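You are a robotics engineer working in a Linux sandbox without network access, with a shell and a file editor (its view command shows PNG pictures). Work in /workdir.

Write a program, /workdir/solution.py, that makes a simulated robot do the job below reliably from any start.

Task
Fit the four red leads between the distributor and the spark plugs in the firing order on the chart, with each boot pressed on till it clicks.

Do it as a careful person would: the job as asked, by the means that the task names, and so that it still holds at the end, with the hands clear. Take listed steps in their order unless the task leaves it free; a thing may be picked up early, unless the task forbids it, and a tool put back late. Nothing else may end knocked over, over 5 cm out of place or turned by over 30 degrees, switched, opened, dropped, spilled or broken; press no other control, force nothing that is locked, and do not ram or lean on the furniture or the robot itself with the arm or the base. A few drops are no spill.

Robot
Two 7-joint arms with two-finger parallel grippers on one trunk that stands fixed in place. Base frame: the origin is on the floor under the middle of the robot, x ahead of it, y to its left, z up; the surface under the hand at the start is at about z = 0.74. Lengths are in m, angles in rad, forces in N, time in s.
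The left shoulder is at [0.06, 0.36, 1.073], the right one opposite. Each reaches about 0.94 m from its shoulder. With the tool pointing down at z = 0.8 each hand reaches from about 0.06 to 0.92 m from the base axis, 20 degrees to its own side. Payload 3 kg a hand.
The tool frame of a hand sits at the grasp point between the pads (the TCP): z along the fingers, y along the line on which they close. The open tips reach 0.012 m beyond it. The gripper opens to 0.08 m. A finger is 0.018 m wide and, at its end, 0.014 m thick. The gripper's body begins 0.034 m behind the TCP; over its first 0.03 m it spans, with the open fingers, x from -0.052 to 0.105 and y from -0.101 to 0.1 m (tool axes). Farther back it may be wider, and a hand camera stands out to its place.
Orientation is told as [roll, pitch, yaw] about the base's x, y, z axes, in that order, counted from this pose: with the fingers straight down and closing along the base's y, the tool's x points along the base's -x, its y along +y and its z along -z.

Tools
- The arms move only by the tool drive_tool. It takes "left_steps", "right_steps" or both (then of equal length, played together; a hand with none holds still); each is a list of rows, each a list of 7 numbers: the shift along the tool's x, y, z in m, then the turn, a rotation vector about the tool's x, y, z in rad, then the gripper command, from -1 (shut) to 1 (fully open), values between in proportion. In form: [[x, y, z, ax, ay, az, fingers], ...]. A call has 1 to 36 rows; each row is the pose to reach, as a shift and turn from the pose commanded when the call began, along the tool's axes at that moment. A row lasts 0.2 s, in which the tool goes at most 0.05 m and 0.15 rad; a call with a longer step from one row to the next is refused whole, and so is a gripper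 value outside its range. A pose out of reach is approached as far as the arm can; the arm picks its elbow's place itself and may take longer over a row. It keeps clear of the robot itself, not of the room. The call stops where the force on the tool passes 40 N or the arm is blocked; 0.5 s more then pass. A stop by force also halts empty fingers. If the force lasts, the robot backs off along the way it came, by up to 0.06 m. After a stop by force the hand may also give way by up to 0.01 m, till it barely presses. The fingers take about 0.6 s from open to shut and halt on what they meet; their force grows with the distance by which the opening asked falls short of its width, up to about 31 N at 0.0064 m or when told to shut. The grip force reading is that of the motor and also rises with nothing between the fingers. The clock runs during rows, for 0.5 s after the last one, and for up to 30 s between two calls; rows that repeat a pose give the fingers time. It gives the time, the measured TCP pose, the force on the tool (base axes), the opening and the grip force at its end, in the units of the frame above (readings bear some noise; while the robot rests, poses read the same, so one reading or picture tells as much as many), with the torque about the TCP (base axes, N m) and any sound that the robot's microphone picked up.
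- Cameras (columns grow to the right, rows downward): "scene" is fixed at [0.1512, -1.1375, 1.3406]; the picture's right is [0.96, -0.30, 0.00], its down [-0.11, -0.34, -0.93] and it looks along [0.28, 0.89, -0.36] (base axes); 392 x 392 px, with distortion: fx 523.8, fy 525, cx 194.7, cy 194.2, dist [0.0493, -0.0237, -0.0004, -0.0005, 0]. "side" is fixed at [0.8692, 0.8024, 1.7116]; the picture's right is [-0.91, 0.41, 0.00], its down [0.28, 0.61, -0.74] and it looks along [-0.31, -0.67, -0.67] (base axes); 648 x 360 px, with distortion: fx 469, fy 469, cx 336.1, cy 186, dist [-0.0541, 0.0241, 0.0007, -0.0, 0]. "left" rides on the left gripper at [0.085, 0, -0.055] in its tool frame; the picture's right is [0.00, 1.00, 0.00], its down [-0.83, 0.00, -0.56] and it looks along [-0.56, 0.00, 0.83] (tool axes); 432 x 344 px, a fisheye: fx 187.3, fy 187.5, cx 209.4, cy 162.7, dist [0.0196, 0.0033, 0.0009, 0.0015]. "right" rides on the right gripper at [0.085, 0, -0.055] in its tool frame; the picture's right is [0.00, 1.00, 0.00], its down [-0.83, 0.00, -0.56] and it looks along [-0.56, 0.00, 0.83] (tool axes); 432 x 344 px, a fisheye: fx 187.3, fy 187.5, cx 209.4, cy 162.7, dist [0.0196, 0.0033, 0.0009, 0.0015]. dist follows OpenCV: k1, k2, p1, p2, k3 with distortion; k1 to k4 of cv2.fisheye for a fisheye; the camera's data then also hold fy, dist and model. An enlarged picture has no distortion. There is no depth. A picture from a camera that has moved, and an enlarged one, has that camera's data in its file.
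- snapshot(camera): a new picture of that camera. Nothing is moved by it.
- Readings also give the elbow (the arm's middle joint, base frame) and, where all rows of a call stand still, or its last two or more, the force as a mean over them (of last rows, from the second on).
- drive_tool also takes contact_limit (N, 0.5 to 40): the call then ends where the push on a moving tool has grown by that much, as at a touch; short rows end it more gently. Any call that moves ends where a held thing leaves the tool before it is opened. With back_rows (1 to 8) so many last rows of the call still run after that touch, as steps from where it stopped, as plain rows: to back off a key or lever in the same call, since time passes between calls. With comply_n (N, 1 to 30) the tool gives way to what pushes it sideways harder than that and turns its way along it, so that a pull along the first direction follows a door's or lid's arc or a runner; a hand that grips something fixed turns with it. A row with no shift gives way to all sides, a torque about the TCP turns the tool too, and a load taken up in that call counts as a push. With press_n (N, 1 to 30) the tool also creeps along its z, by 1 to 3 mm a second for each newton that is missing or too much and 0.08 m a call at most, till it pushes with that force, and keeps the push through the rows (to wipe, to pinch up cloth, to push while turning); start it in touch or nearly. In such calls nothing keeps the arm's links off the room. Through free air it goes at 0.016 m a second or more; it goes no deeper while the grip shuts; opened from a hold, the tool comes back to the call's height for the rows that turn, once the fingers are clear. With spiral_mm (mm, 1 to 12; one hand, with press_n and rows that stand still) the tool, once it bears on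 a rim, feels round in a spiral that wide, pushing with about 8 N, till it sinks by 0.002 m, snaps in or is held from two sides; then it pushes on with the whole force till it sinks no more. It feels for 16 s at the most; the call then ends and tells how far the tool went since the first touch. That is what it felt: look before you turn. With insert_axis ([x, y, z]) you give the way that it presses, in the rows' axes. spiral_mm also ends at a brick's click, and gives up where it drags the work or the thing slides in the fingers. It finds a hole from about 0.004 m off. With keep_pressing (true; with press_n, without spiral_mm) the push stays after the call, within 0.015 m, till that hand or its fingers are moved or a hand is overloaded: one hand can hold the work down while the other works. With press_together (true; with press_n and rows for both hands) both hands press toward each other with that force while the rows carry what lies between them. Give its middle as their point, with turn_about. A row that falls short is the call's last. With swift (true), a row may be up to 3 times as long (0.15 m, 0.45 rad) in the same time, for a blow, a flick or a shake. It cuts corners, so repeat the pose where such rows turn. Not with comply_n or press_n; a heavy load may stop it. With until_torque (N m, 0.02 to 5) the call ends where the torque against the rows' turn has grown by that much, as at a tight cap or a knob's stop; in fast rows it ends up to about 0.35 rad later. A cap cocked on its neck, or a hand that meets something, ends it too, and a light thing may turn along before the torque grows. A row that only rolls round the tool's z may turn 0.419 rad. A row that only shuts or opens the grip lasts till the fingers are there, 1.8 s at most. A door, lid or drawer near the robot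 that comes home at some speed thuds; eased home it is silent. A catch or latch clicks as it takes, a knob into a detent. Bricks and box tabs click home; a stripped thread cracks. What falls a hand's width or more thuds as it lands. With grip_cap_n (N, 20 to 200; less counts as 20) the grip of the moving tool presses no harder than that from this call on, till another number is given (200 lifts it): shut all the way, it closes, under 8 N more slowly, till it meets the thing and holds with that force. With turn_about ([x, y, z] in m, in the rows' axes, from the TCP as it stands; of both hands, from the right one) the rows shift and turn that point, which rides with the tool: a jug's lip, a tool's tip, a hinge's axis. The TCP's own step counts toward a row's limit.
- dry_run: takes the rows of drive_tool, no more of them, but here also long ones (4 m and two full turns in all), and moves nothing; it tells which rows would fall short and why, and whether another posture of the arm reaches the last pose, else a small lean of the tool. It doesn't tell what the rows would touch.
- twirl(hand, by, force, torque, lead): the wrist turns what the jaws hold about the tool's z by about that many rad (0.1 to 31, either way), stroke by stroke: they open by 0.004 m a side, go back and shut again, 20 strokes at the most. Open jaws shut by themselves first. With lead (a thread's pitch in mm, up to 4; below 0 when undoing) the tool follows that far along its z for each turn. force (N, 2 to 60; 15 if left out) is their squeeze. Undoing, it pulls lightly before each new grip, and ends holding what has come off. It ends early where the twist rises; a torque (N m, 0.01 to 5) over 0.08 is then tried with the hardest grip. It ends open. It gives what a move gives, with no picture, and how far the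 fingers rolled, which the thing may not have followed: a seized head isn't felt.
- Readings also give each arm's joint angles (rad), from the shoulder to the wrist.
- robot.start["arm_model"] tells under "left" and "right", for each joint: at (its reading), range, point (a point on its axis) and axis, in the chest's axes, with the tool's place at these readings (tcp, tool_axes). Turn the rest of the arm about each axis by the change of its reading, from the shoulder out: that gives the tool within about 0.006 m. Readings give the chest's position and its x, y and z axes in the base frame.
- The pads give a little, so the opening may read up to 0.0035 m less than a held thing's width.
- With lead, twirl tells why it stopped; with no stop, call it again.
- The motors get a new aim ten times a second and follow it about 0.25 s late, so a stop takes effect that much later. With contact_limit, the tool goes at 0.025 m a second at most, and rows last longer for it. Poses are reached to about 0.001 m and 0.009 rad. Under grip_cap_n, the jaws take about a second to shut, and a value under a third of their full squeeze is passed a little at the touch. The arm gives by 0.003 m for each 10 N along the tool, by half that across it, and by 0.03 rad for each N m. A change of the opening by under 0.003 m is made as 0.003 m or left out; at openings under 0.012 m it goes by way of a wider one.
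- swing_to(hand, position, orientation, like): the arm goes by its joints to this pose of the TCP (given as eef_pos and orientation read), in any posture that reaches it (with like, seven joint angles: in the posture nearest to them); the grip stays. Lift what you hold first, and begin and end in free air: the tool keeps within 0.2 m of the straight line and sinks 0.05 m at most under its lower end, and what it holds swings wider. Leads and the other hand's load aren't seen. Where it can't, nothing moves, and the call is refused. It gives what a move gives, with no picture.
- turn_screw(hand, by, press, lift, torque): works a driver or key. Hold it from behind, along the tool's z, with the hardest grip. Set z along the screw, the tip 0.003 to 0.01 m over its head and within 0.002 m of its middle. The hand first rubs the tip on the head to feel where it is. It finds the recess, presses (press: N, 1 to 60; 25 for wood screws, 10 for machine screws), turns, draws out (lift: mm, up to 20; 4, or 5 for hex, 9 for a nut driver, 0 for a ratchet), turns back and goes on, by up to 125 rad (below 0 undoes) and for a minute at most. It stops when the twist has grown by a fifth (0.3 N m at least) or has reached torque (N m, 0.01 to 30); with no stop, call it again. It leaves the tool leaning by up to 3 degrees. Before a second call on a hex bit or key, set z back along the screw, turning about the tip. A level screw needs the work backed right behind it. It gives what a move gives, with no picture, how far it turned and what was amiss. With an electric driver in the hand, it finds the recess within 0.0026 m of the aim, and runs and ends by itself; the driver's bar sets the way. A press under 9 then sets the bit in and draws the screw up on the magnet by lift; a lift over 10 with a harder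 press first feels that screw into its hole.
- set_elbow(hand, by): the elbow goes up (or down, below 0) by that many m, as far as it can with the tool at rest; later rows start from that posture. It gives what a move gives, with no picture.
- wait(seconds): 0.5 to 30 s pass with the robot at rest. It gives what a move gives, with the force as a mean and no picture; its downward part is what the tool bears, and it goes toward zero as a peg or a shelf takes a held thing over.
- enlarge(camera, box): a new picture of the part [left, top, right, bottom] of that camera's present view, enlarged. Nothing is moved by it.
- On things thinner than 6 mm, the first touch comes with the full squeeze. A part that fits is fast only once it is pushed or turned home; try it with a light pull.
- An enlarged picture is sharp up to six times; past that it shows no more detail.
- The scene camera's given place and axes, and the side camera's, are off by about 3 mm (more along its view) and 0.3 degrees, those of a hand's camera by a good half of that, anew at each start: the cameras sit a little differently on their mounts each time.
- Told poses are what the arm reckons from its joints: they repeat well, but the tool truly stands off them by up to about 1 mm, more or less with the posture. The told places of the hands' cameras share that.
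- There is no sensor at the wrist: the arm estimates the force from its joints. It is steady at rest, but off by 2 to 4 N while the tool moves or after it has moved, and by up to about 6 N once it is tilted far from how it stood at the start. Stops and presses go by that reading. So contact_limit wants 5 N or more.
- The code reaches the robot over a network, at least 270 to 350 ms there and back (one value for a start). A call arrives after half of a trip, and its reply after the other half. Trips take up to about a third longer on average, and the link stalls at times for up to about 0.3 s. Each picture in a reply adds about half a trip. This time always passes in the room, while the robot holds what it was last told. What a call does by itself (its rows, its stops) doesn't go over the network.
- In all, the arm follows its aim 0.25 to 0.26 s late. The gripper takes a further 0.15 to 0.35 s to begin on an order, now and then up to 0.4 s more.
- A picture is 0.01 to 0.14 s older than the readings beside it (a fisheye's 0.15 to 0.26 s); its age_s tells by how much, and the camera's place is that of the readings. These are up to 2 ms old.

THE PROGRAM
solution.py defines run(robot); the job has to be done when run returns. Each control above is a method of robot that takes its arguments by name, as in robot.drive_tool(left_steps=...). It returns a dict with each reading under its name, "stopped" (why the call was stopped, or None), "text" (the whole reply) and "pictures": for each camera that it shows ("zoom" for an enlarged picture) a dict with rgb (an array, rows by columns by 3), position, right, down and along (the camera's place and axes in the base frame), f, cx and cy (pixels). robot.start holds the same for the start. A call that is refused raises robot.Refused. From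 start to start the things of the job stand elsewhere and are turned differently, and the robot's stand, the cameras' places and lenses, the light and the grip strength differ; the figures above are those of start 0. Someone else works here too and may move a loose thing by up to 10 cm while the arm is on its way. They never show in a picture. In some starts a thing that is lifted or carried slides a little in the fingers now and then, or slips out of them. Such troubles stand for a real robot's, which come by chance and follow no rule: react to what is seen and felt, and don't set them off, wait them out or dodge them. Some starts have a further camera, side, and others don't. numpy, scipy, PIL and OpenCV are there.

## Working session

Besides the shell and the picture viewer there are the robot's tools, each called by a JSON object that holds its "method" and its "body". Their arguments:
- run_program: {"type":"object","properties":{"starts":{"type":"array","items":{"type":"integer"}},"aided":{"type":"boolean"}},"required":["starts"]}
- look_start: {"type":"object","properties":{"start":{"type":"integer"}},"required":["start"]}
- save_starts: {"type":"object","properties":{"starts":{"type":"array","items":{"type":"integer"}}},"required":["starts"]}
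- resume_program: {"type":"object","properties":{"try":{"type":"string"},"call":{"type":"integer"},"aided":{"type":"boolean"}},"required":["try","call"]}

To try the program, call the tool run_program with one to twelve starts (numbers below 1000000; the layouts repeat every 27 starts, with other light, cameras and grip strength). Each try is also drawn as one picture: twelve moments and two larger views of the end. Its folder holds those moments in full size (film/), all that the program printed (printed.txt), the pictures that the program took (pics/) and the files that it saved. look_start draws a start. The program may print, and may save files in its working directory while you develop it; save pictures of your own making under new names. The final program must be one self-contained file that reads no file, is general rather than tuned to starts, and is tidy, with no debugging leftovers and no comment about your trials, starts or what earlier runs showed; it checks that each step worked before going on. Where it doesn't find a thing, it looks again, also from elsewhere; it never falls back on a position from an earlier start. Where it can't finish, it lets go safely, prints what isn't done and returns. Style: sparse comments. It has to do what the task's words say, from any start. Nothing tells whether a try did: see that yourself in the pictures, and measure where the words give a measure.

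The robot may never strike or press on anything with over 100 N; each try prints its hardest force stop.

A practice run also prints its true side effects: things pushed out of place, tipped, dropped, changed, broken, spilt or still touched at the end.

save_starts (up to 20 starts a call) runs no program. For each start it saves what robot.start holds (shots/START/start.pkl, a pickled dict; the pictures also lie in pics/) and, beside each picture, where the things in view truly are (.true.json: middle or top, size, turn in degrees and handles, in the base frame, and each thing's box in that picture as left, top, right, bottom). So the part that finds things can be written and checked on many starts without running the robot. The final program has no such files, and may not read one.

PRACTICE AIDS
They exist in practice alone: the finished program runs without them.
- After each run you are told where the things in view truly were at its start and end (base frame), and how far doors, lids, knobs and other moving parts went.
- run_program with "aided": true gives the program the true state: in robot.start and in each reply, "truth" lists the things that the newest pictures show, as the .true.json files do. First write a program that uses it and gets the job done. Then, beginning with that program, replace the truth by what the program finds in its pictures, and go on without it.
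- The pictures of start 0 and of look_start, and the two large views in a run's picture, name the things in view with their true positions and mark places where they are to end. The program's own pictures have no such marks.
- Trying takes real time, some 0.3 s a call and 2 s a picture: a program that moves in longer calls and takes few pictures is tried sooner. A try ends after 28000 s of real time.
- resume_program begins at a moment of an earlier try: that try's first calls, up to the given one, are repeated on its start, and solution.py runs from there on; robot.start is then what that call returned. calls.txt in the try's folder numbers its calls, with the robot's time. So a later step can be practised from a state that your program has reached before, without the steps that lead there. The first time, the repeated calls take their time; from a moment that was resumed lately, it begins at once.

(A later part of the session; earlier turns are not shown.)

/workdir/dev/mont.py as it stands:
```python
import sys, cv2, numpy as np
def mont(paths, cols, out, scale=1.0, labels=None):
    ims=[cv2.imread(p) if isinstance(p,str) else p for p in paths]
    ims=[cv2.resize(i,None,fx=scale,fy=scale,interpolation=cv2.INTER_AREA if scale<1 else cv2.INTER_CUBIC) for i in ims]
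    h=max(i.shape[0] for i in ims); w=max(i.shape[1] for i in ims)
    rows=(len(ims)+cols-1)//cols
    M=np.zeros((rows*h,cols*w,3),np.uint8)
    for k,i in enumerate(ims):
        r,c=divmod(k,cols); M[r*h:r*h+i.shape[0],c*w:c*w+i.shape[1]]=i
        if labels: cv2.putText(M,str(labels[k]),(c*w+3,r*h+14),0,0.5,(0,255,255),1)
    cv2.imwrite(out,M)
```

{"method": "resume_program", "body": {"try": "007_start0", "call": 24, "aided": true}}

```text
start 0: the program ran to its end; ended at 118 s after 46 calls; force stops 0; side effects: ht boot2b is still touched; picture: runs/011_start0/film.png
truly, at the start (base frame, m): red plug lead middle [0.435, 0.021, 0.744]; lead boot middle [0.454, 0.192, 0.749], turned -8.0 degrees; lead boot middle [0.421, -0.15, 0.749], turned -105.0 degrees; red plug lead middle [0.454, -0.1, 0.744]; lead boot middle [0.473, 0.071, 0.749], turned 24.0 degrees; lead boot middle [0.432, -0.271, 0.749], turned 149.0 degrees; red plug lead middle [0.641, -0.094, 0.744]; lead boot middle [0.641, 0.078, 0.749], turned -5.0 degrees; lead boot middle [0.641, -0.266, 0.749], turned -8.0 degrees; red plug lead middle [0.683, -0.099, 0.744]; lead boot middle [0.685, 0.073, 0.749], turned -6.0 degrees; lead boot middle [0.68, -0.271, 0.749], turned -176.0 degrees; firing order chart middle [0.846, -0.145, 0.873], turned -95.0 degrees
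truly, at the end (base frame, m): red plug lead middle [0.435, 0.021, 0.744]; lead boot middle [0.454, 0.192, 0.749], turned -7.0 degrees; lead boot middle [0.421, -0.15, 0.749], turned 177.0 degrees; red plug lead middle [0.486, -0.032, 0.885]; lead boot middle [0.449, 0.054, 0.765], turned -68.0 degrees; lead boot middle [0.548, -0.131, 0.863], turned -45.0 degrees; red plug lead middle [0.641, -0.094, 0.744]; lead boot middle [0.641, 0.078, 0.749], turned -5.0 degrees; lead boot middle [0.641, -0.266, 0.749], turned -8.0 degrees; red plug lead middle [0.683, -0.099, 0.744]; lead boot middle [0.685, 0.073, 0.749], turned -6.0 degrees; lead boot middle [0.68, -0.271, 0.749], turned -176.0 degrees; firing order chart middle [0.846, -0.145, 0.873], turned -95.0 degrees
4] [ 0.019 -0.95   2.347] F [0.1, 0.5, 2.2] T [0.01, -0.09, 0.3] gap 0.0175 31.1 q [0.457, 0.682, -0.312, 1.803, 0.892, 1.511, -2.672] stopped in row 3 (right hand): it sank and bears again, or is held from two sides; the commanded pose is now the measured one ['the right tool went since the first touch: [-0.0031, -0.0004, -0.0112]', 'stopped in row 3 (right hand): it sank and bears again, or is held from two sides; the commanded pose is now the measured one']
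   boot [0.546, -0.131, 0.844] 15 [0.819, 0.87] rel [-0.0061  0.0061  0.0026]
101.3 right [ 0.5523 -0.1371  0.8635] [ 0.021 -0.948  2.347] F [0.8, -0.7, 0.9] T [-0.02, -0.21, 0.08] gap 0.0175 30.8 q [0.459, 0.637, -0.314, 1.817, 0.874, 1.529, -2.648] None []
--- offset [0.003, 0.003] method 1
102.5 right [ 0.5594 -0.1372  0.8641] [ 0.002 -0.906  2.353] F [1.2, 1.2, 2.2] T [-0.24, -0.29, 0.24] gap 0.0175 31.4 q [0.469, 0.627, -0.321, 1.82, 0.869, 1.491, -2.642] None []
103.8 right [ 0.5597 -0.1374  0.8589] [ 0.002 -0.906  2.353] F [0.8, -0.1, 1.7] T [-0.09, -0.25, 0.26] gap 0.0175 31.1 q [0.466, 0.637, -0.318, 1.817, 0.873, 1.484, -2.648] None []
{'press_n': 12, 'insert_axis': [0.7880107536067219, 0.0, 0.6156614753256583], 'comply_n': 3} 0
107.6 right [ 0.5607 -0.137   0.8548] [ 0.022 -0.929  2.342] F [1.9, 3.2, 11.9] T [-0.08, -0.1, 0.29] gap 0.0175 31.0 q [0.452, 0.663, -0.307, 1.787, 0.871, 1.511, -2.642] None []
   boot [0.554, -0.131, 0.857] 16 [0.831, 0.883] rel [-0.0067  0.006   0.0022]
109.8 right [ 0.5588 -0.1375  0.8727] [ 0.028 -0.923  2.339] F [0.0, 2.5, 0.7] T [-0.16, -0.28, 0.19] gap 0.0175 31.1 q [0.454, 0.623, -0.309, 1.805, 0.853, 1.524, -2.62] None []
--- offset [0.003, 0.003] method 2
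111.0 right [ 0.5572 -0.1378  0.8603] [ 0.012 -0.903  2.352] F [1.7, 0.2, 0.9] T [0.13, -0.12, 0.34] gap 0.0175 30.8 q [0.459, 0.628, -0.305, 1.824, 0.857, 1.48, -2.641] None []
112.3 right [ 0.5571 -0.1377  0.8554] [ 0.012 -0.903  2.352] F [0.4, 1.2, 0.0] T [0.1, -0.21, 0.23] gap 0.0175 30.5 q [0.457, 0.637, -0.302, 1.82, 0.859, 1.475, -2.646] None []
{'comply_n': 3} 0.018
115.6 right [ 0.5529 -0.1367  0.8437] [ 0.028 -0.929  2.34 ] F [-4.8, 1.0, 19.5] T [0.08, 0.19, 0.31] gap 0.0175 31.2 q [0.443, 0.668, -0.288, 1.812, 0.869, 1.487, -2.653] None []
   boot [0.547, -0.131, 0.844] 14 [0.818, 0.87] rel [-0.0059  0.0057  0.0003]
117.7 right [ 0.5539 -0.1377  0.8595] [ 0.026 -0.918  2.339] F [1.2, -1.9, 0.0] T [0.14, -0.14, 0.0] gap 0.0175 31.0 q [0.443, 0.628, -0.29, 1.826, 0.853, 1.487, -2.634] None []
```

```bash
cd /workdir; cat $(ls -d runs/* | tail -1)/printed.txt | sed 's/ q \[[^]]*\]//; s/np.float64//g; s/ gap [0-9. ]*//' | cut -c1-420
```

```text
37.8 right [ 0.5556 -0.1404  0.8956] [-0.005 -0.911  2.358] F [2.5, 1.8, 0.7] T [-0.15, -0.17, 0.38]None []
--- offset [0.002, 0] method 0
39.1 right [ 0.5576 -0.1409  0.8637] [-0.004 -0.909  2.358] F [1.1, 0.1, 0.3] T [-0.11, -0.3, 0.26]None []
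40.3 right [ 0.5576 -0.1408  0.8585] [-0.003 -0.911  2.356] F [0.6, -0.1, 2.2] T [-0.13, -0.32, 0.16]None []
{'press_n': 12, 'spiral_mm': 4, 'insert_axis': [0.7880107536067219, 0.0, 0.6156614753256583]} 0
46.0 right [ 0.5555 -0.1401  0.8417] [-0.005 -0.923  2.356] F [1.1, -0.2, 1.9] T [0.11, -0.1, 0.11]stopped in row 3 (right hand): it sank and bears again, or is held from two sides; the commanded pose is now the measured one ['the right tool went since the first touch: [-0.0018, 0.0002, -0.0089]', 'stopped in row 3 (right hand): it sank and bears again, or is held from two sides; the commanded pose is now the measure
   boot [0.55, -0.135, 0.84] 1 [0.816, 0.864] rel [-0.0055  0.0051 -0.0017]
48.1 right [ 0.5554 -0.1401  0.8638] [-0.005 -0.921  2.356] F [-0.3, -1.0, 1.2] T [-0.04, -0.24, -0.05]None []
--- offset [0.002, 0] method 1
49.4 right [ 0.5575 -0.1407  0.8646] [ 0.    -0.908  2.351] F [0.5, -0.9, 0.5] T [-0.08, -0.25, 0.04]None []
50.6 right [ 0.5576 -0.1406  0.8592] [ 0.    -0.909  2.351] F [1.4, 0.5, 1.1] T [-0.09, -0.27, 0.21]None []
{'press_n': 12, 'insert_axis': [0.7880107536067219, 0.0, 0.6156614753256583], 'comply_n': 3} 0
54.5 right [ 0.5568 -0.1401  0.8499] [ 0.012 -0.928  2.349] F [-1.4, 0.7, 13.2] T [-0.01, -0.02, 0.25]None []
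   boot [0.552, -0.135, 0.848] 1 [0.823, 0.872] rel [-0.0048  0.0051 -0.0019]
56.6 right [ 0.556  -0.1407  0.8682] [ 0.023 -0.927  2.338] F [1.3, -0.6, 0.7] T [0.12, -0.21, 0.06]None []
--- offset [0.002, 0] method 2
57.9 right [ 0.5573 -0.1413  0.8603] [ 0.01  -0.909  2.349] F [1.3, 0.7, 1.5] T [0.0, -0.2, 0.13]None []
59.4 right [ 0.5573 -0.141   0.8549] [ 0.01  -0.909  2.349] F [1.8, 1.4, 1.7] T [-0.25, -0.36, 0.41]None []
{'comply_n': 3} 0.018
62.6 right [ 0.5574 -0.1416  0.8419] [ 0.043 -0.949  2.311] F [2.8, -1.5, 13.3] T [-0.22, -0.12, 0.42]None []
   boot [0.552, -0.136, 0.842] 7 [0.817, 0.867] rel [-0.0054  0.0056  0.0001]
64.8 right [ 0.5556 -0.1411  0.8593] [ 0.049 -0.946  2.309] F [2.0, 0.7, 1.3] T [-0.15, -0.2, 0.23]None []
--- offset [-0.0025, 0.0025] method 0
66.0 right [ 0.5512 -0.1375  0.8595] [ 0.012 -0.904  2.349] F [1.7, 0.9, 1.9] T [-0.06, -0.26, 0.21]None []
67.3 right [ 0.551  -0.1374  0.8566] [ 0.01  -0.908  2.353] F [-1.0, -0.2, 6.8] T [0.06, -0.2, 0.13]None []
{'press_n': 12, 'spiral_mm': 4, 'insert_axis': [0.7880107536067219, 0.0, 0.6156614753256583]} 0
73.3 right [ 0.5549 -0.1416  0.8479] [-0.026 -0.897  2.367] F [1.3, -1.2, 2.2] T [0.17, -0.24, 0.01]stopped in row 3 (right hand): it sank and bears again, or is held from two sides; the commanded pose is now the measured one ['the right tool went since the first touch: [0.0035, -0.0043, -0.0087]', 'stopped in row 3 (right hand): it sank and bears again, or is held from two sides; the commanded pose is now the measur
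   boot [0.55, -0.136, 0.848] 3 [0.823, 0.872] rel [-0.0049  0.0056  0.0001]
75.4 right [ 0.5546 -0.141   0.8694] [-0.026 -0.897  2.367] F [1.9, 0.0, 3.1] T [-0.15, -0.21, 0.25]None []
--- offset [-0.0025, 0.0025] method 1
76.7 right [ 0.553 -0.138  0.864] [ 0.    -0.908  2.354] F [0.9, 0.4, 1.6] T [-0.06, -0.26, 0.15]None []
77.9 right [ 0.5532 -0.138   0.8591] [ 0.    -0.908  2.354] F [1.1, 1.1, 1.4] T [-0.07, -0.14, 0.2]None []
{'press_n': 12, 'insert_axis': [0.7880107536067219, 0.0, 0.6156614753256583], 'comply_n': 3} 0
81.8 right [ 0.5547 -0.1399  0.8486] [-0.024 -0.899  2.372] F [2.6, -2.1, 10.0] T [-0.04, -0.34, 0.19]None []
   boot [0.55, -0.135, 0.848] 2 [0.824, 0.873] rel [-0.0047  0.0049 -0.0006]
84.0 right [ 0.5528 -0.1385  0.8677] [-0.019 -0.902  2.368] F [-0.8, 2.0, 1.3] T [-0.2, -0.25, 0.08]None []
--- offset [-0.0025, 0.0025] method 2
85.3 right [ 0.5509 -0.1362  0.8612] [-0.007 -0.913  2.36 ] F [0.9, 0.9, 1.4] T [-0.11, -0.2, 0.1]None []
86.5 right [ 0.551  -0.1365  0.8563] [-0.007 -0.913  2.36 ] F [-0.4, 1.6, 2.2] T [-0.17, -0.38, 0.3]None []
{'comply_n': 3} 0.018
89.7 right [ 0.5503 -0.1368  0.8442] [-0.01  -0.915  2.36 ] F [2.4, 1.5, 15.2] T [0.11, -0.36, 0.3]None []
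   boot [0.544, -0.13, 0.846] 17 [0.82, 0.872] rel [-0.0063  0.0068  0.0018]
91.9 right [ 0.5476 -0.1361  0.86  ] [ 0.005 -0.916  2.349] F [2.2, -0.6, 1.8] T [-0.04, -0.2, 0.16]None []
--- offset [0.003, 0.003] method 0
93.2 right [ 0.5558 -0.1367  0.8575] [ 0.016 -0.911  2.349] F [1.0, -0.2, 0.3] T [0.01, -0.2, 0.15]None []
94.4 right [ 0.5556 -0.1366  0.8528] [ 0.018 -0.911  2.347] F [0.6, -1.1, 1.4] T [0.1, -0.14, 0.04]None []
{'press_n': 12, 'spiral_mm': 4, 'insert_axis': [0.7880107536067219, 0.0, 0.6156614753256583]} 0
99.1 right [ 0.5521 -0.1371  0.8414] [ 0.019 -0.95   2.347] F [0.1, 0.5, 2.2] T [0.01, -0.09, 0.3]stopped in row 3 (right hand): it sank and bears again, or is held from two sides; the commanded pose is now the measured one ['the right tool went since the first touch: [-0.0031, -0.0004, -0.0112]', 'stopped in row 3 (right hand): it sank and bears again, or is held from two sides; the commanded pose is now the measure
   boot [0.546, -0.131, 0.844] 15 [0.819, 0.87] rel [-0.0061  0.0061  0.0026]
101.3 right [ 0.5523 -0.1371  0.8635] [ 0.021 -0.948  2.347] F [0.8, -0.7, 0.9] T [-0.02, -0.21, 0.08]None []
--- offset [0.003, 0.003] method 1
102.5 right [ 0.5594 -0.1372  0.8641] [ 0.002 -0.906  2.353] F [1.2, 1.2, 2.2] T [-0.24, -0.29, 0.24]None []
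103.8 right [ 0.5597 -0.1374  0.8589] [ 0.002 -0.906  2.353] F [0.8, -0.1, 1.7] T [-0.09, -0.25, 0.26]None []
{'press_n': 12, 'insert_axis': [0.7880107536067219, 0.0, 0.6156614753256583], 'comply_n': 3} 0
107.6 right [ 0.5607 -0.137   0.8548] [ 0.022 -0.929  2.342] F [1.9, 3.2, 11.9] T [-0.08, -0.1, 0.29]None []
   boot [0.554, -0.131, 0.857] 16 [0.831, 0.883] rel [-0.0067  0.006   0.0022]
109.8 right [ 0.5588 -0.1375  0.8727] [ 0.028 -0.923  2.339] F [0.0, 2.5, 0.7] T [-0.16, -0.28, 0.19]None []
--- offset [0.003, 0.003] method 2
111.0 right [ 0.5572 -0.1378  0.8603] [ 0.012 -0.903  2.352] F [1.7, 0.2, 0.9] T [0.13, -0.12, 0.34]None []
112.3 right [ 0.5571 -0.1377  0.8554] [ 0.012 -0.903  2.352] F [0.4, 1.2, 0.0] T [0.1, -0.21, 0.23]None []
{'comply_n': 3} 0.018
115.6 right [ 0.5529 -0.1367  0.8437] [ 0.028 -0.929  2.34 ] F [-4.8, 1.0, 19.5] T [0.08, 0.19, 0.31]None []
   boot [0.547, -0.131, 0.844] 14 [0.818, 0.87] rel [-0.0059  0.0057  0.0003]
117.7 right [ 0.5539 -0.1377  0.8595] [ 0.026 -0.918  2.339] F [1.2, -1.9, 0.0] T [0.14, -0.14, 0.0]None []
```

```bash
cd /workdir; ls; ls dev runs; cat dev/lib0.py; cat dev/geo.py; cat dev/kin.py; cat dev/show.py
```

```text
dev
pics
runs
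shots
solution.py
start0
dev:
e1.py
e2.py
e3.py
e4.py
e5.py
e6.py
e7.py
geo.py
k1.py
kin.py
lib0.py
m1.png
m2.png
m3.png
m4.png
m5.png
mont.py
show.py

runs:
003_start0
004_start0
005_start0
006_start0
007_start0
008_start0
009_start0
010_start0
011_start0
import numpy as np, cv2, pickle, json
from scipy.spatial.transform import Rotation as Rot
np.set_printoptions(precision=4,suppress=True,linewidth=200)
R0=np.diag([-1.,1.,-1.]); DOWN=np.array([0,0,-1.])
def unit(v): v=np.asarray(v,float); return v/np.linalg.norm(v)
def Rm(rpy): return Rot.from_euler('xyz',rpy).as_matrix()@R0
def rpy(R): return Rot.from_matrix(R@R0).as_euler('xyz')
def frame(a,f,th):
    a=unit(a); f=unit(f-a*np.dot(a,f)); z=np.sin(th)*a+np.cos(th)*f; x=np.cos(th)*a-np.sin(th)*f
    return np.column_stack([x,np.cross(z,x),z])
def proj(c,P):
    q=(np.asarray(P,float)-c['position'])@np.array([c['right'],c['down'],c['along']]).T
    x,y,z=q[...,0],q[...,1],q[...,2]; m=c.get('model'); fy=c.get('fy',c['f'])
    if m=='fisheye':
        r=np.hypot(x,y)+1e-12; t=np.arctan2(r,z); k=c['dist']; t2=t*t
        s=t*(1+t2*(k[0]+t2*(k[1]+t2*(k[2]+t2*k[3]))))/r; a,b=x*s,y*s
    else: a,b=x/z,y/z
    return np.stack([c['f']*a+c['cx'],fy*b+c['cy']],-1)
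def zoom(robot,cam,P,rad):
    c=robot.snapshot(camera=cam)['pictures'][cam]
    u,v=proj(c,P); r=c['f']*rad/np.linalg.norm(np.array(P)-c['position']); H,W=c['rgb'].shape[:2]
    box=[int(max(0,u-r)),int(max(0,v-r)),int(min(W,u+r)),int(min(H,v+r))]
    return robot.enlarge(camera=cam,box=box)
def brief(r,side):
    extra=[l for l in r['text'].split('\n') if not l.startswith(('left_','right_','chest','t:','left joints','right joints'))]
    print(r['t'],side,np.array(r[side+'_eef_pos']),np.array(r[side+'_orientation']),'F',r[side+'_force'],'T',r[side+'_ft_torque'],'gap',r[side+'_finger_gap'],r[side+'_gripper_force'],'q',r[side+'_joint angles'],r['stopped'],extra)
class Arm:
    def __init__(s,robot,side):
        s.robot=robot; s.side=side; s.sync(robot.start); s.g=1. if robot.start[side+'_finger_gap']>0.07 else -1.
    def sync(s,r): s.p=np.array(r[s.side+'_eef_pos']); s.R=Rm(r[s.side+'_orientation'])
    def go(s,p=None,R=None,g=None,v=0.04,**kw):
        p=s.p if p is None else np.array(p,float); R=s.R if R is None else R; g=s.g if g is None else g
        d=s.R.T@(p-s.p); w=Rot.from_matrix(s.R.T@R).as_rotvec()
        n=max(1,int(np.ceil(max(np.linalg.norm(d)/v,np.linalg.norm(w)/0.12))))
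        rows=[[*(d*k/n),*(w*k/n),g] for k in range(1,n+1)]; rows+= [rows[-1]]
        r=s.robot.drive_tool(**{s.side+'_steps':rows},**kw)
        s.p,s.R,s.g=p,R,g
        if r['stopped'] or kw: s.sync(r)
        brief(r,s.side)
        return r
def boots(r): return [t for t in r.get('truth',[]) if t['name']=='lead boot']
import numpy as np, cv2, json
def load(path):
    c=json.load(open(path[:-4]+'.json')); c['rgb']=cv2.imread(path)[:,:,::-1].copy()
    for k in('position','right','down','along'): c[k]=np.array(c[k])
    return c
def axes(c): return np.array([c['right'],c['down'],c['along']])
def proj(c,P):
    q=(np.asarray(P,float)-c['position'])@axes(c).T
    x,y,z=q[...,0],q[...,1],q[...,2]; m=c.get('model'); fy=c.get('fy',c['f'])
    if m=='fisheye':
        r=np.hypot(x,y)+1e-12; t=np.arctan2(r,z); k=c['dist']; t2=t*t
        s=t*(1+t2*(k[0]+t2*(k[1]+t2*(k[2]+t2*k[3]))))/r; a,b=x*s,y*s
    else:
        a,b=x/z,y/z
        if m=='radial':
            k1,k2,p1,p2,k3=c['dist']; r2=a*a+b*b; s=1+r2*(k1+r2*(k2+r2*k3))
            a,b=a*s+2*p1*a*b+p2*(r2+2*a*a),b*s+p1*(r2+2*b*b)+2*p2*a*b
    return np.stack([c['f']*a+c['cx'],fy*b+c['cy']],-1)
def ray(c,uv):
    uv=np.asarray(uv,float); a=(uv[...,0]-c['cx'])/c['f']; b=(uv[...,1]-c['cy'])/c.get('fy',c['f']); m=c.get('model')
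    if m=='fisheye':
        rd=np.hypot(a,b)+1e-12; t=rd.copy(); k=c['dist']
        for _ in range(8):
            t2=t*t; t=rd/(1+t2*(k[0]+t2*(k[1]+t2*(k[2]+t2*k[3]))))
        d=np.stack([a/rd*np.sin(t),b/rd*np.sin(t),np.cos(t)],-1)
    else:
        if m=='radial':
            k1,k2,p1,p2,k3=c['dist']; x,y=a.copy(),b.copy()
            for _ in range(8):
                r2=x*x+y*y; s=1+r2*(k1+r2*(k2+r2*k3))
                x,y=(a-2*p1*x*y-p2*(r2+2*x*x))/s,(b-p1*(r2+2*y*y)-2*p2*x*y)/s
            a,b=x,y
        d=np.stack([a,b,np.ones_like(a)],-1)
    d=d@axes(c); return d/np.linalg.norm(d,axis=-1,keepdims=True)
def tri(obs):
    A=np.zeros((3,3)); b=np.zeros(3)
    for c,uv in obs:
        d=ray(c,uv); M=np.eye(3)-np.outer(d,d); A+=M; b+=M@c['position']
    P=np.linalg.solve(A,b)
    return P,[np.round(proj(c,P)-uv,1) for c,uv in obs]
def onz(c,uv,z):
    d=ray(c,uv); return c['position']+d*((z-c['position'][2])/d[...,2])[...,None]
import numpy as np, pickle
from lib0 import *
def skew(a): return np.array([[0,-a[2],a[1]],[a[2],0,-a[0]],[-a[1],a[0],0]])
class Chain:
    def __init__(s,start,side):
        m=start['arm_model'][side]; c=np.array(start['chest position'])
        s.q0=np.array(m['at']); s.lo,s.hi=np.array(m['range']).T
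        s.pt=np.array(m['point'])+c; s.ax=np.array([unit(a) for a in m['axis']]); s.tcp=np.array(m['tcp'])+c; s.Rt=np.array(m['tool_axes']).T
        s.K=np.array([skew(a) for a in s.ax]); s.K2=s.K@s.K
    def fk(s,q):
        q=np.atleast_2d(q); n=len(q); R=np.tile(np.eye(3),(n,1,1)); t=np.zeros((n,3)); P=[];A=[]
        for j in range(7):
            P.append(R@s.pt[j]+t); A.append(R@s.ax[j]); d=(q[:,j]-s.q0[j])[:,None,None]
            R=R@(np.eye(3)+np.sin(d)*s.K[j]+(1-np.cos(d))*s.K2[j]); t=P[-1]-R@s.pt[j]
        return R@s.tcp+t,R@s.Rt,np.stack(P,1),np.stack(A,1)
    def ik(s,p,R,q,it=60):
        q=np.array(q,float); mid=(s.lo+s.hi)/2; half=(s.hi-s.lo)/2
        for k in range(it):
            x,M,P,A=s.fk(q); e=np.concatenate([p-x,0.3*Rot.from_matrix(R@M.transpose(0,2,1)).as_rotvec()],1)
            J=np.concatenate([np.cross(A,x[:,None]-P),0.3*A],2).transpose(0,2,1)
            Ji=J.transpose(0,2,1)@np.linalg.inv(J@J.transpose(0,2,1)+1e-3*np.eye(6))
            u=(q-mid)/half; g=-0.3*u**7*(k<it-8)
            dq=(Ji@e[...,None])[...,0]+g-(Ji@(J@g[...,None]))[...,0]
            dq*=np.minimum(1,0.4/(np.abs(dq).max(1,keepdims=True)+1e-9)); q=np.clip(q+dq,s.lo,s.hi)
        return q,np.linalg.norm(e,axis=1),np.minimum(q-s.lo,s.hi-q).min(1)
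import sys,glob,os; sys.path.insert(0,'/workdir/dev')
from mont import *
run=sorted(glob.glob('/workdir/runs/*'))[-1] if len(sys.argv)<2 or sys.argv[1]=='-' else glob.glob(f'/workdir/runs/{sys.argv[1]}*')[0]
pat=sys.argv[2] if len(sys.argv)>2 else 'zoom'
f=[x for x in sorted(glob.glob(run+'/pics/*.png')) if '000_' not in x and (pat=='all' or pat in x)]
if len(sys.argv)>3: a,b=sys.argv[3].split(':'); f=f[int(a or 0):int(b) if b else None]
ims=[cv2.imread(x) for x in f]; ims=[cv2.resize(i,None,fx=432/max(i.shape),fy=432/max(i.shape),interpolation=cv2.INTER_AREA) for i in ims]
mont(ims,4,'/workdir/dev/m1.png',1,[x.split('/')[-1] for x in f]); print(run,len(f))
```

View /workdir/start0/pics/000_right.png

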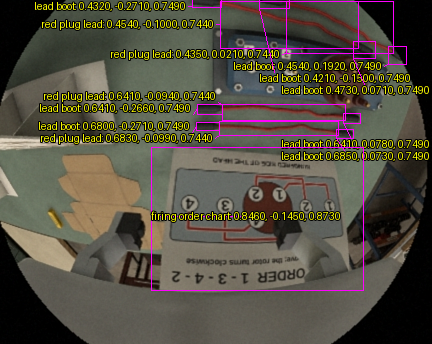

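View /workdir/start0/pics/000_scene.png

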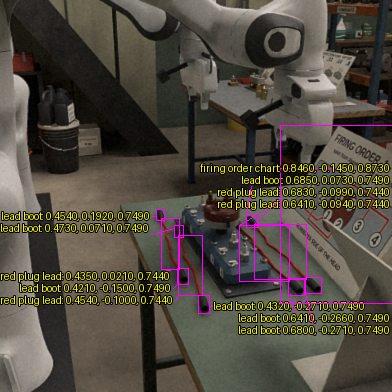

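```bash
cd /workdir; for r in runs/*; do echo $r $(ls $r/pics/*.png | wc -l); done; cat dev/e7.py; cat dev/mont.py; python3 dev/show.py 004 all; python3 -c "import cv2,scipy,numpy;print(cv2.__version__,scipy.__version__,numpy.__version__)"; nproc
```

```text
runs/003_start0 16
runs/004_start0 20
runs/005_start0 30
runs/006_start0 20
runs/007_start0 43
runs/008_start0 25
runs/009_start0 1
runs/010_start0 45
runs/011_start0 9
def held(robot,r):
    p=np.array(r['right_eef_pos']); b=boots(robot.snapshot(camera='right'))
    t=min(b,key=lambda t:np.linalg.norm(np.array(t['centre'])-p)); print('   boot',t['centre'],t['tilt'],t['foot_top_z'], 'rel',np.array(t['centre'])-p)
def run(robot):
    L=Arm(robot,'left'); R=Arm(robot,'right'); R.g=-1
    Ri=frame(DOWN,np.array([-1,1,0]),np.radians(38)); ax=(Ri.T@DOWN).tolist()
    P=np.array([0.5555,-0.1404,0.856])
    R.go(P+[0,0,0.04],Ri)
    def rows(kw,n=3,d=0):
        try: r=robot.drive_tool(right_steps=[[*(np.array(ax)*d*(k+1)/n),0,0,0,-1] for k in range(n)],**kw)
        except robot.Refused as e: print('refused',kw,e); return
        print(kw,d); brief(r,'right'); R.sync(r); return r
    for o in ([0.002,0],[-0.0025,0.0025],[0.003,0.003]):
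        for m in range(3):
            print('--- offset',o,'method',m)
            R.go(P+[*o,0.008],Ri); R.go(P+[*o,0.003],Ri)
            if m==0: r=rows(dict(press_n=12,spiral_mm=4,insert_axis=ax))
            if m==1: r=rows(dict(press_n=12,insert_axis=ax,comply_n=3),n=15)
            if m==2: r=rows(dict(comply_n=3),n=12,d=0.018)
            if r: held(robot,r)
            R.go(R.p+[0,0,0.022],v=0.01)
import sys, cv2, numpy as np
def mont(paths, cols, out, scale=1.0, labels=None):
    ims=[cv2.imread(p) if isinstance(p,str) else p for p in paths]
    ims=[cv2.resize(i,None,fx=scale,fy=scale,interpolation=cv2.INTER_AREA if scale<1 else cv2.INTER_CUBIC) for i in ims]
    h=max(i.shape[0] for i in ims); w=max(i.shape[1] for i in ims)
    rows=(len(ims)+cols-1)//cols
    M=np.zeros((rows*h,cols*w,3),np.uint8)
    for k,i in enumerate(ims):
        r,c=divmod(k,cols); M[r*h:r*h+i.shape[0],c*w:c*w+i.shape[1]]=i
        if labels: cv2.putText(M,str(labels[k]),(c*w+3,r*h+14),0,0.5,(0,255,255),1)
    cv2.imwrite(out,M)
/workdir/runs/004_start0 16
4.12.0 1.16.1 2.3.5
2
```

View /workdir/dev/m1.png

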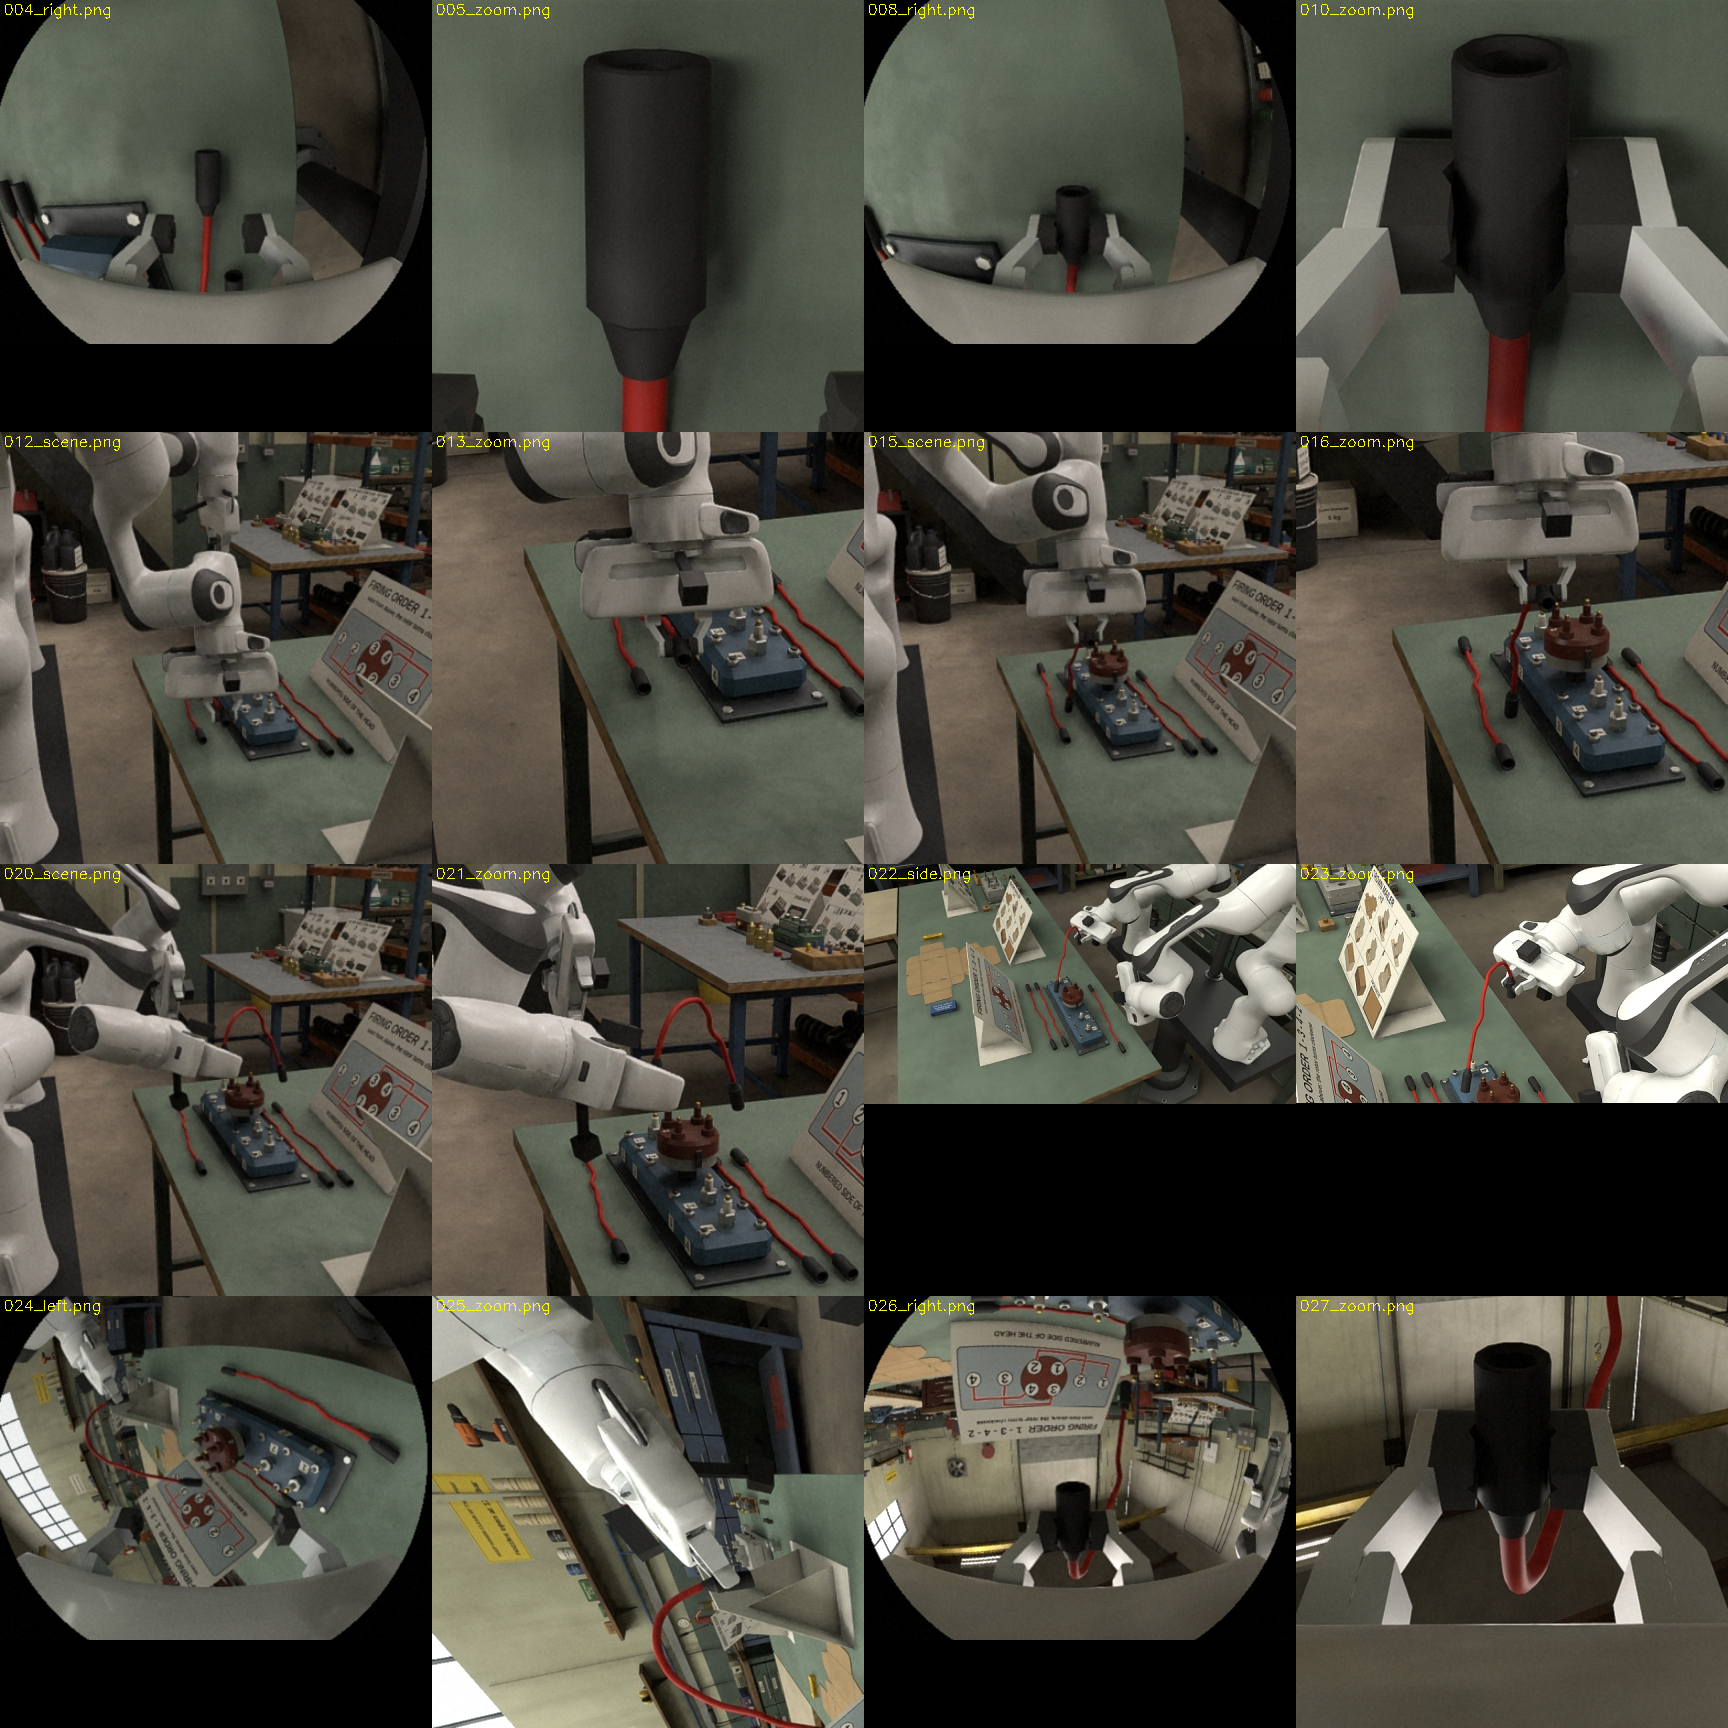

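```bash
cd /workdir; python3 dev/show.py 010 all 0:20; cp dev/m1.png dev/m2.png; python3 dev/show.py 010 all 20:40; cat dev/e6.py
```

```text
/workdir/runs/010_start0 20
/workdir/runs/010_start0 20
def free(robot,R):
    out=[]
    for k in range(3):
        r=robot.snapshot(camera='side' if k%2 else 'scene')
        for t in boots(r):
            c=np.array(t['centre']); d=c-R.p
            if c[2]>0.77 and np.linalg.norm(d)>0.05: out.append((round(np.degrees(np.arctan2(d[1],d[0]))),round(np.hypot(*d[:2]),3),round(d[2],3),t['tilt']))
        robot.wait(seconds=1.0*k+0.5)
    print('   FREE',out)
def run(robot):
    L=Arm(robot,'left'); R=Arm(robot,'right'); R.g=-1
    L.go([0.45,0.4,1.1])
    R.go([0.45,-0.2,1.1]); free(robot,R)
    R1=R.R.copy()
    for ang in (60,30,0,-60,-120,180,120):
        d=np.array([np.cos(np.radians(ang)),np.sin(np.radians(ang)),0])
        print('flop to',ang)
        R.go(R=Rot.from_rotvec(np.cross([0,0,1],d)*0.5).as_matrix()@R1); free(robot,R)
        R.go(R=R1); free(robot,R)
```

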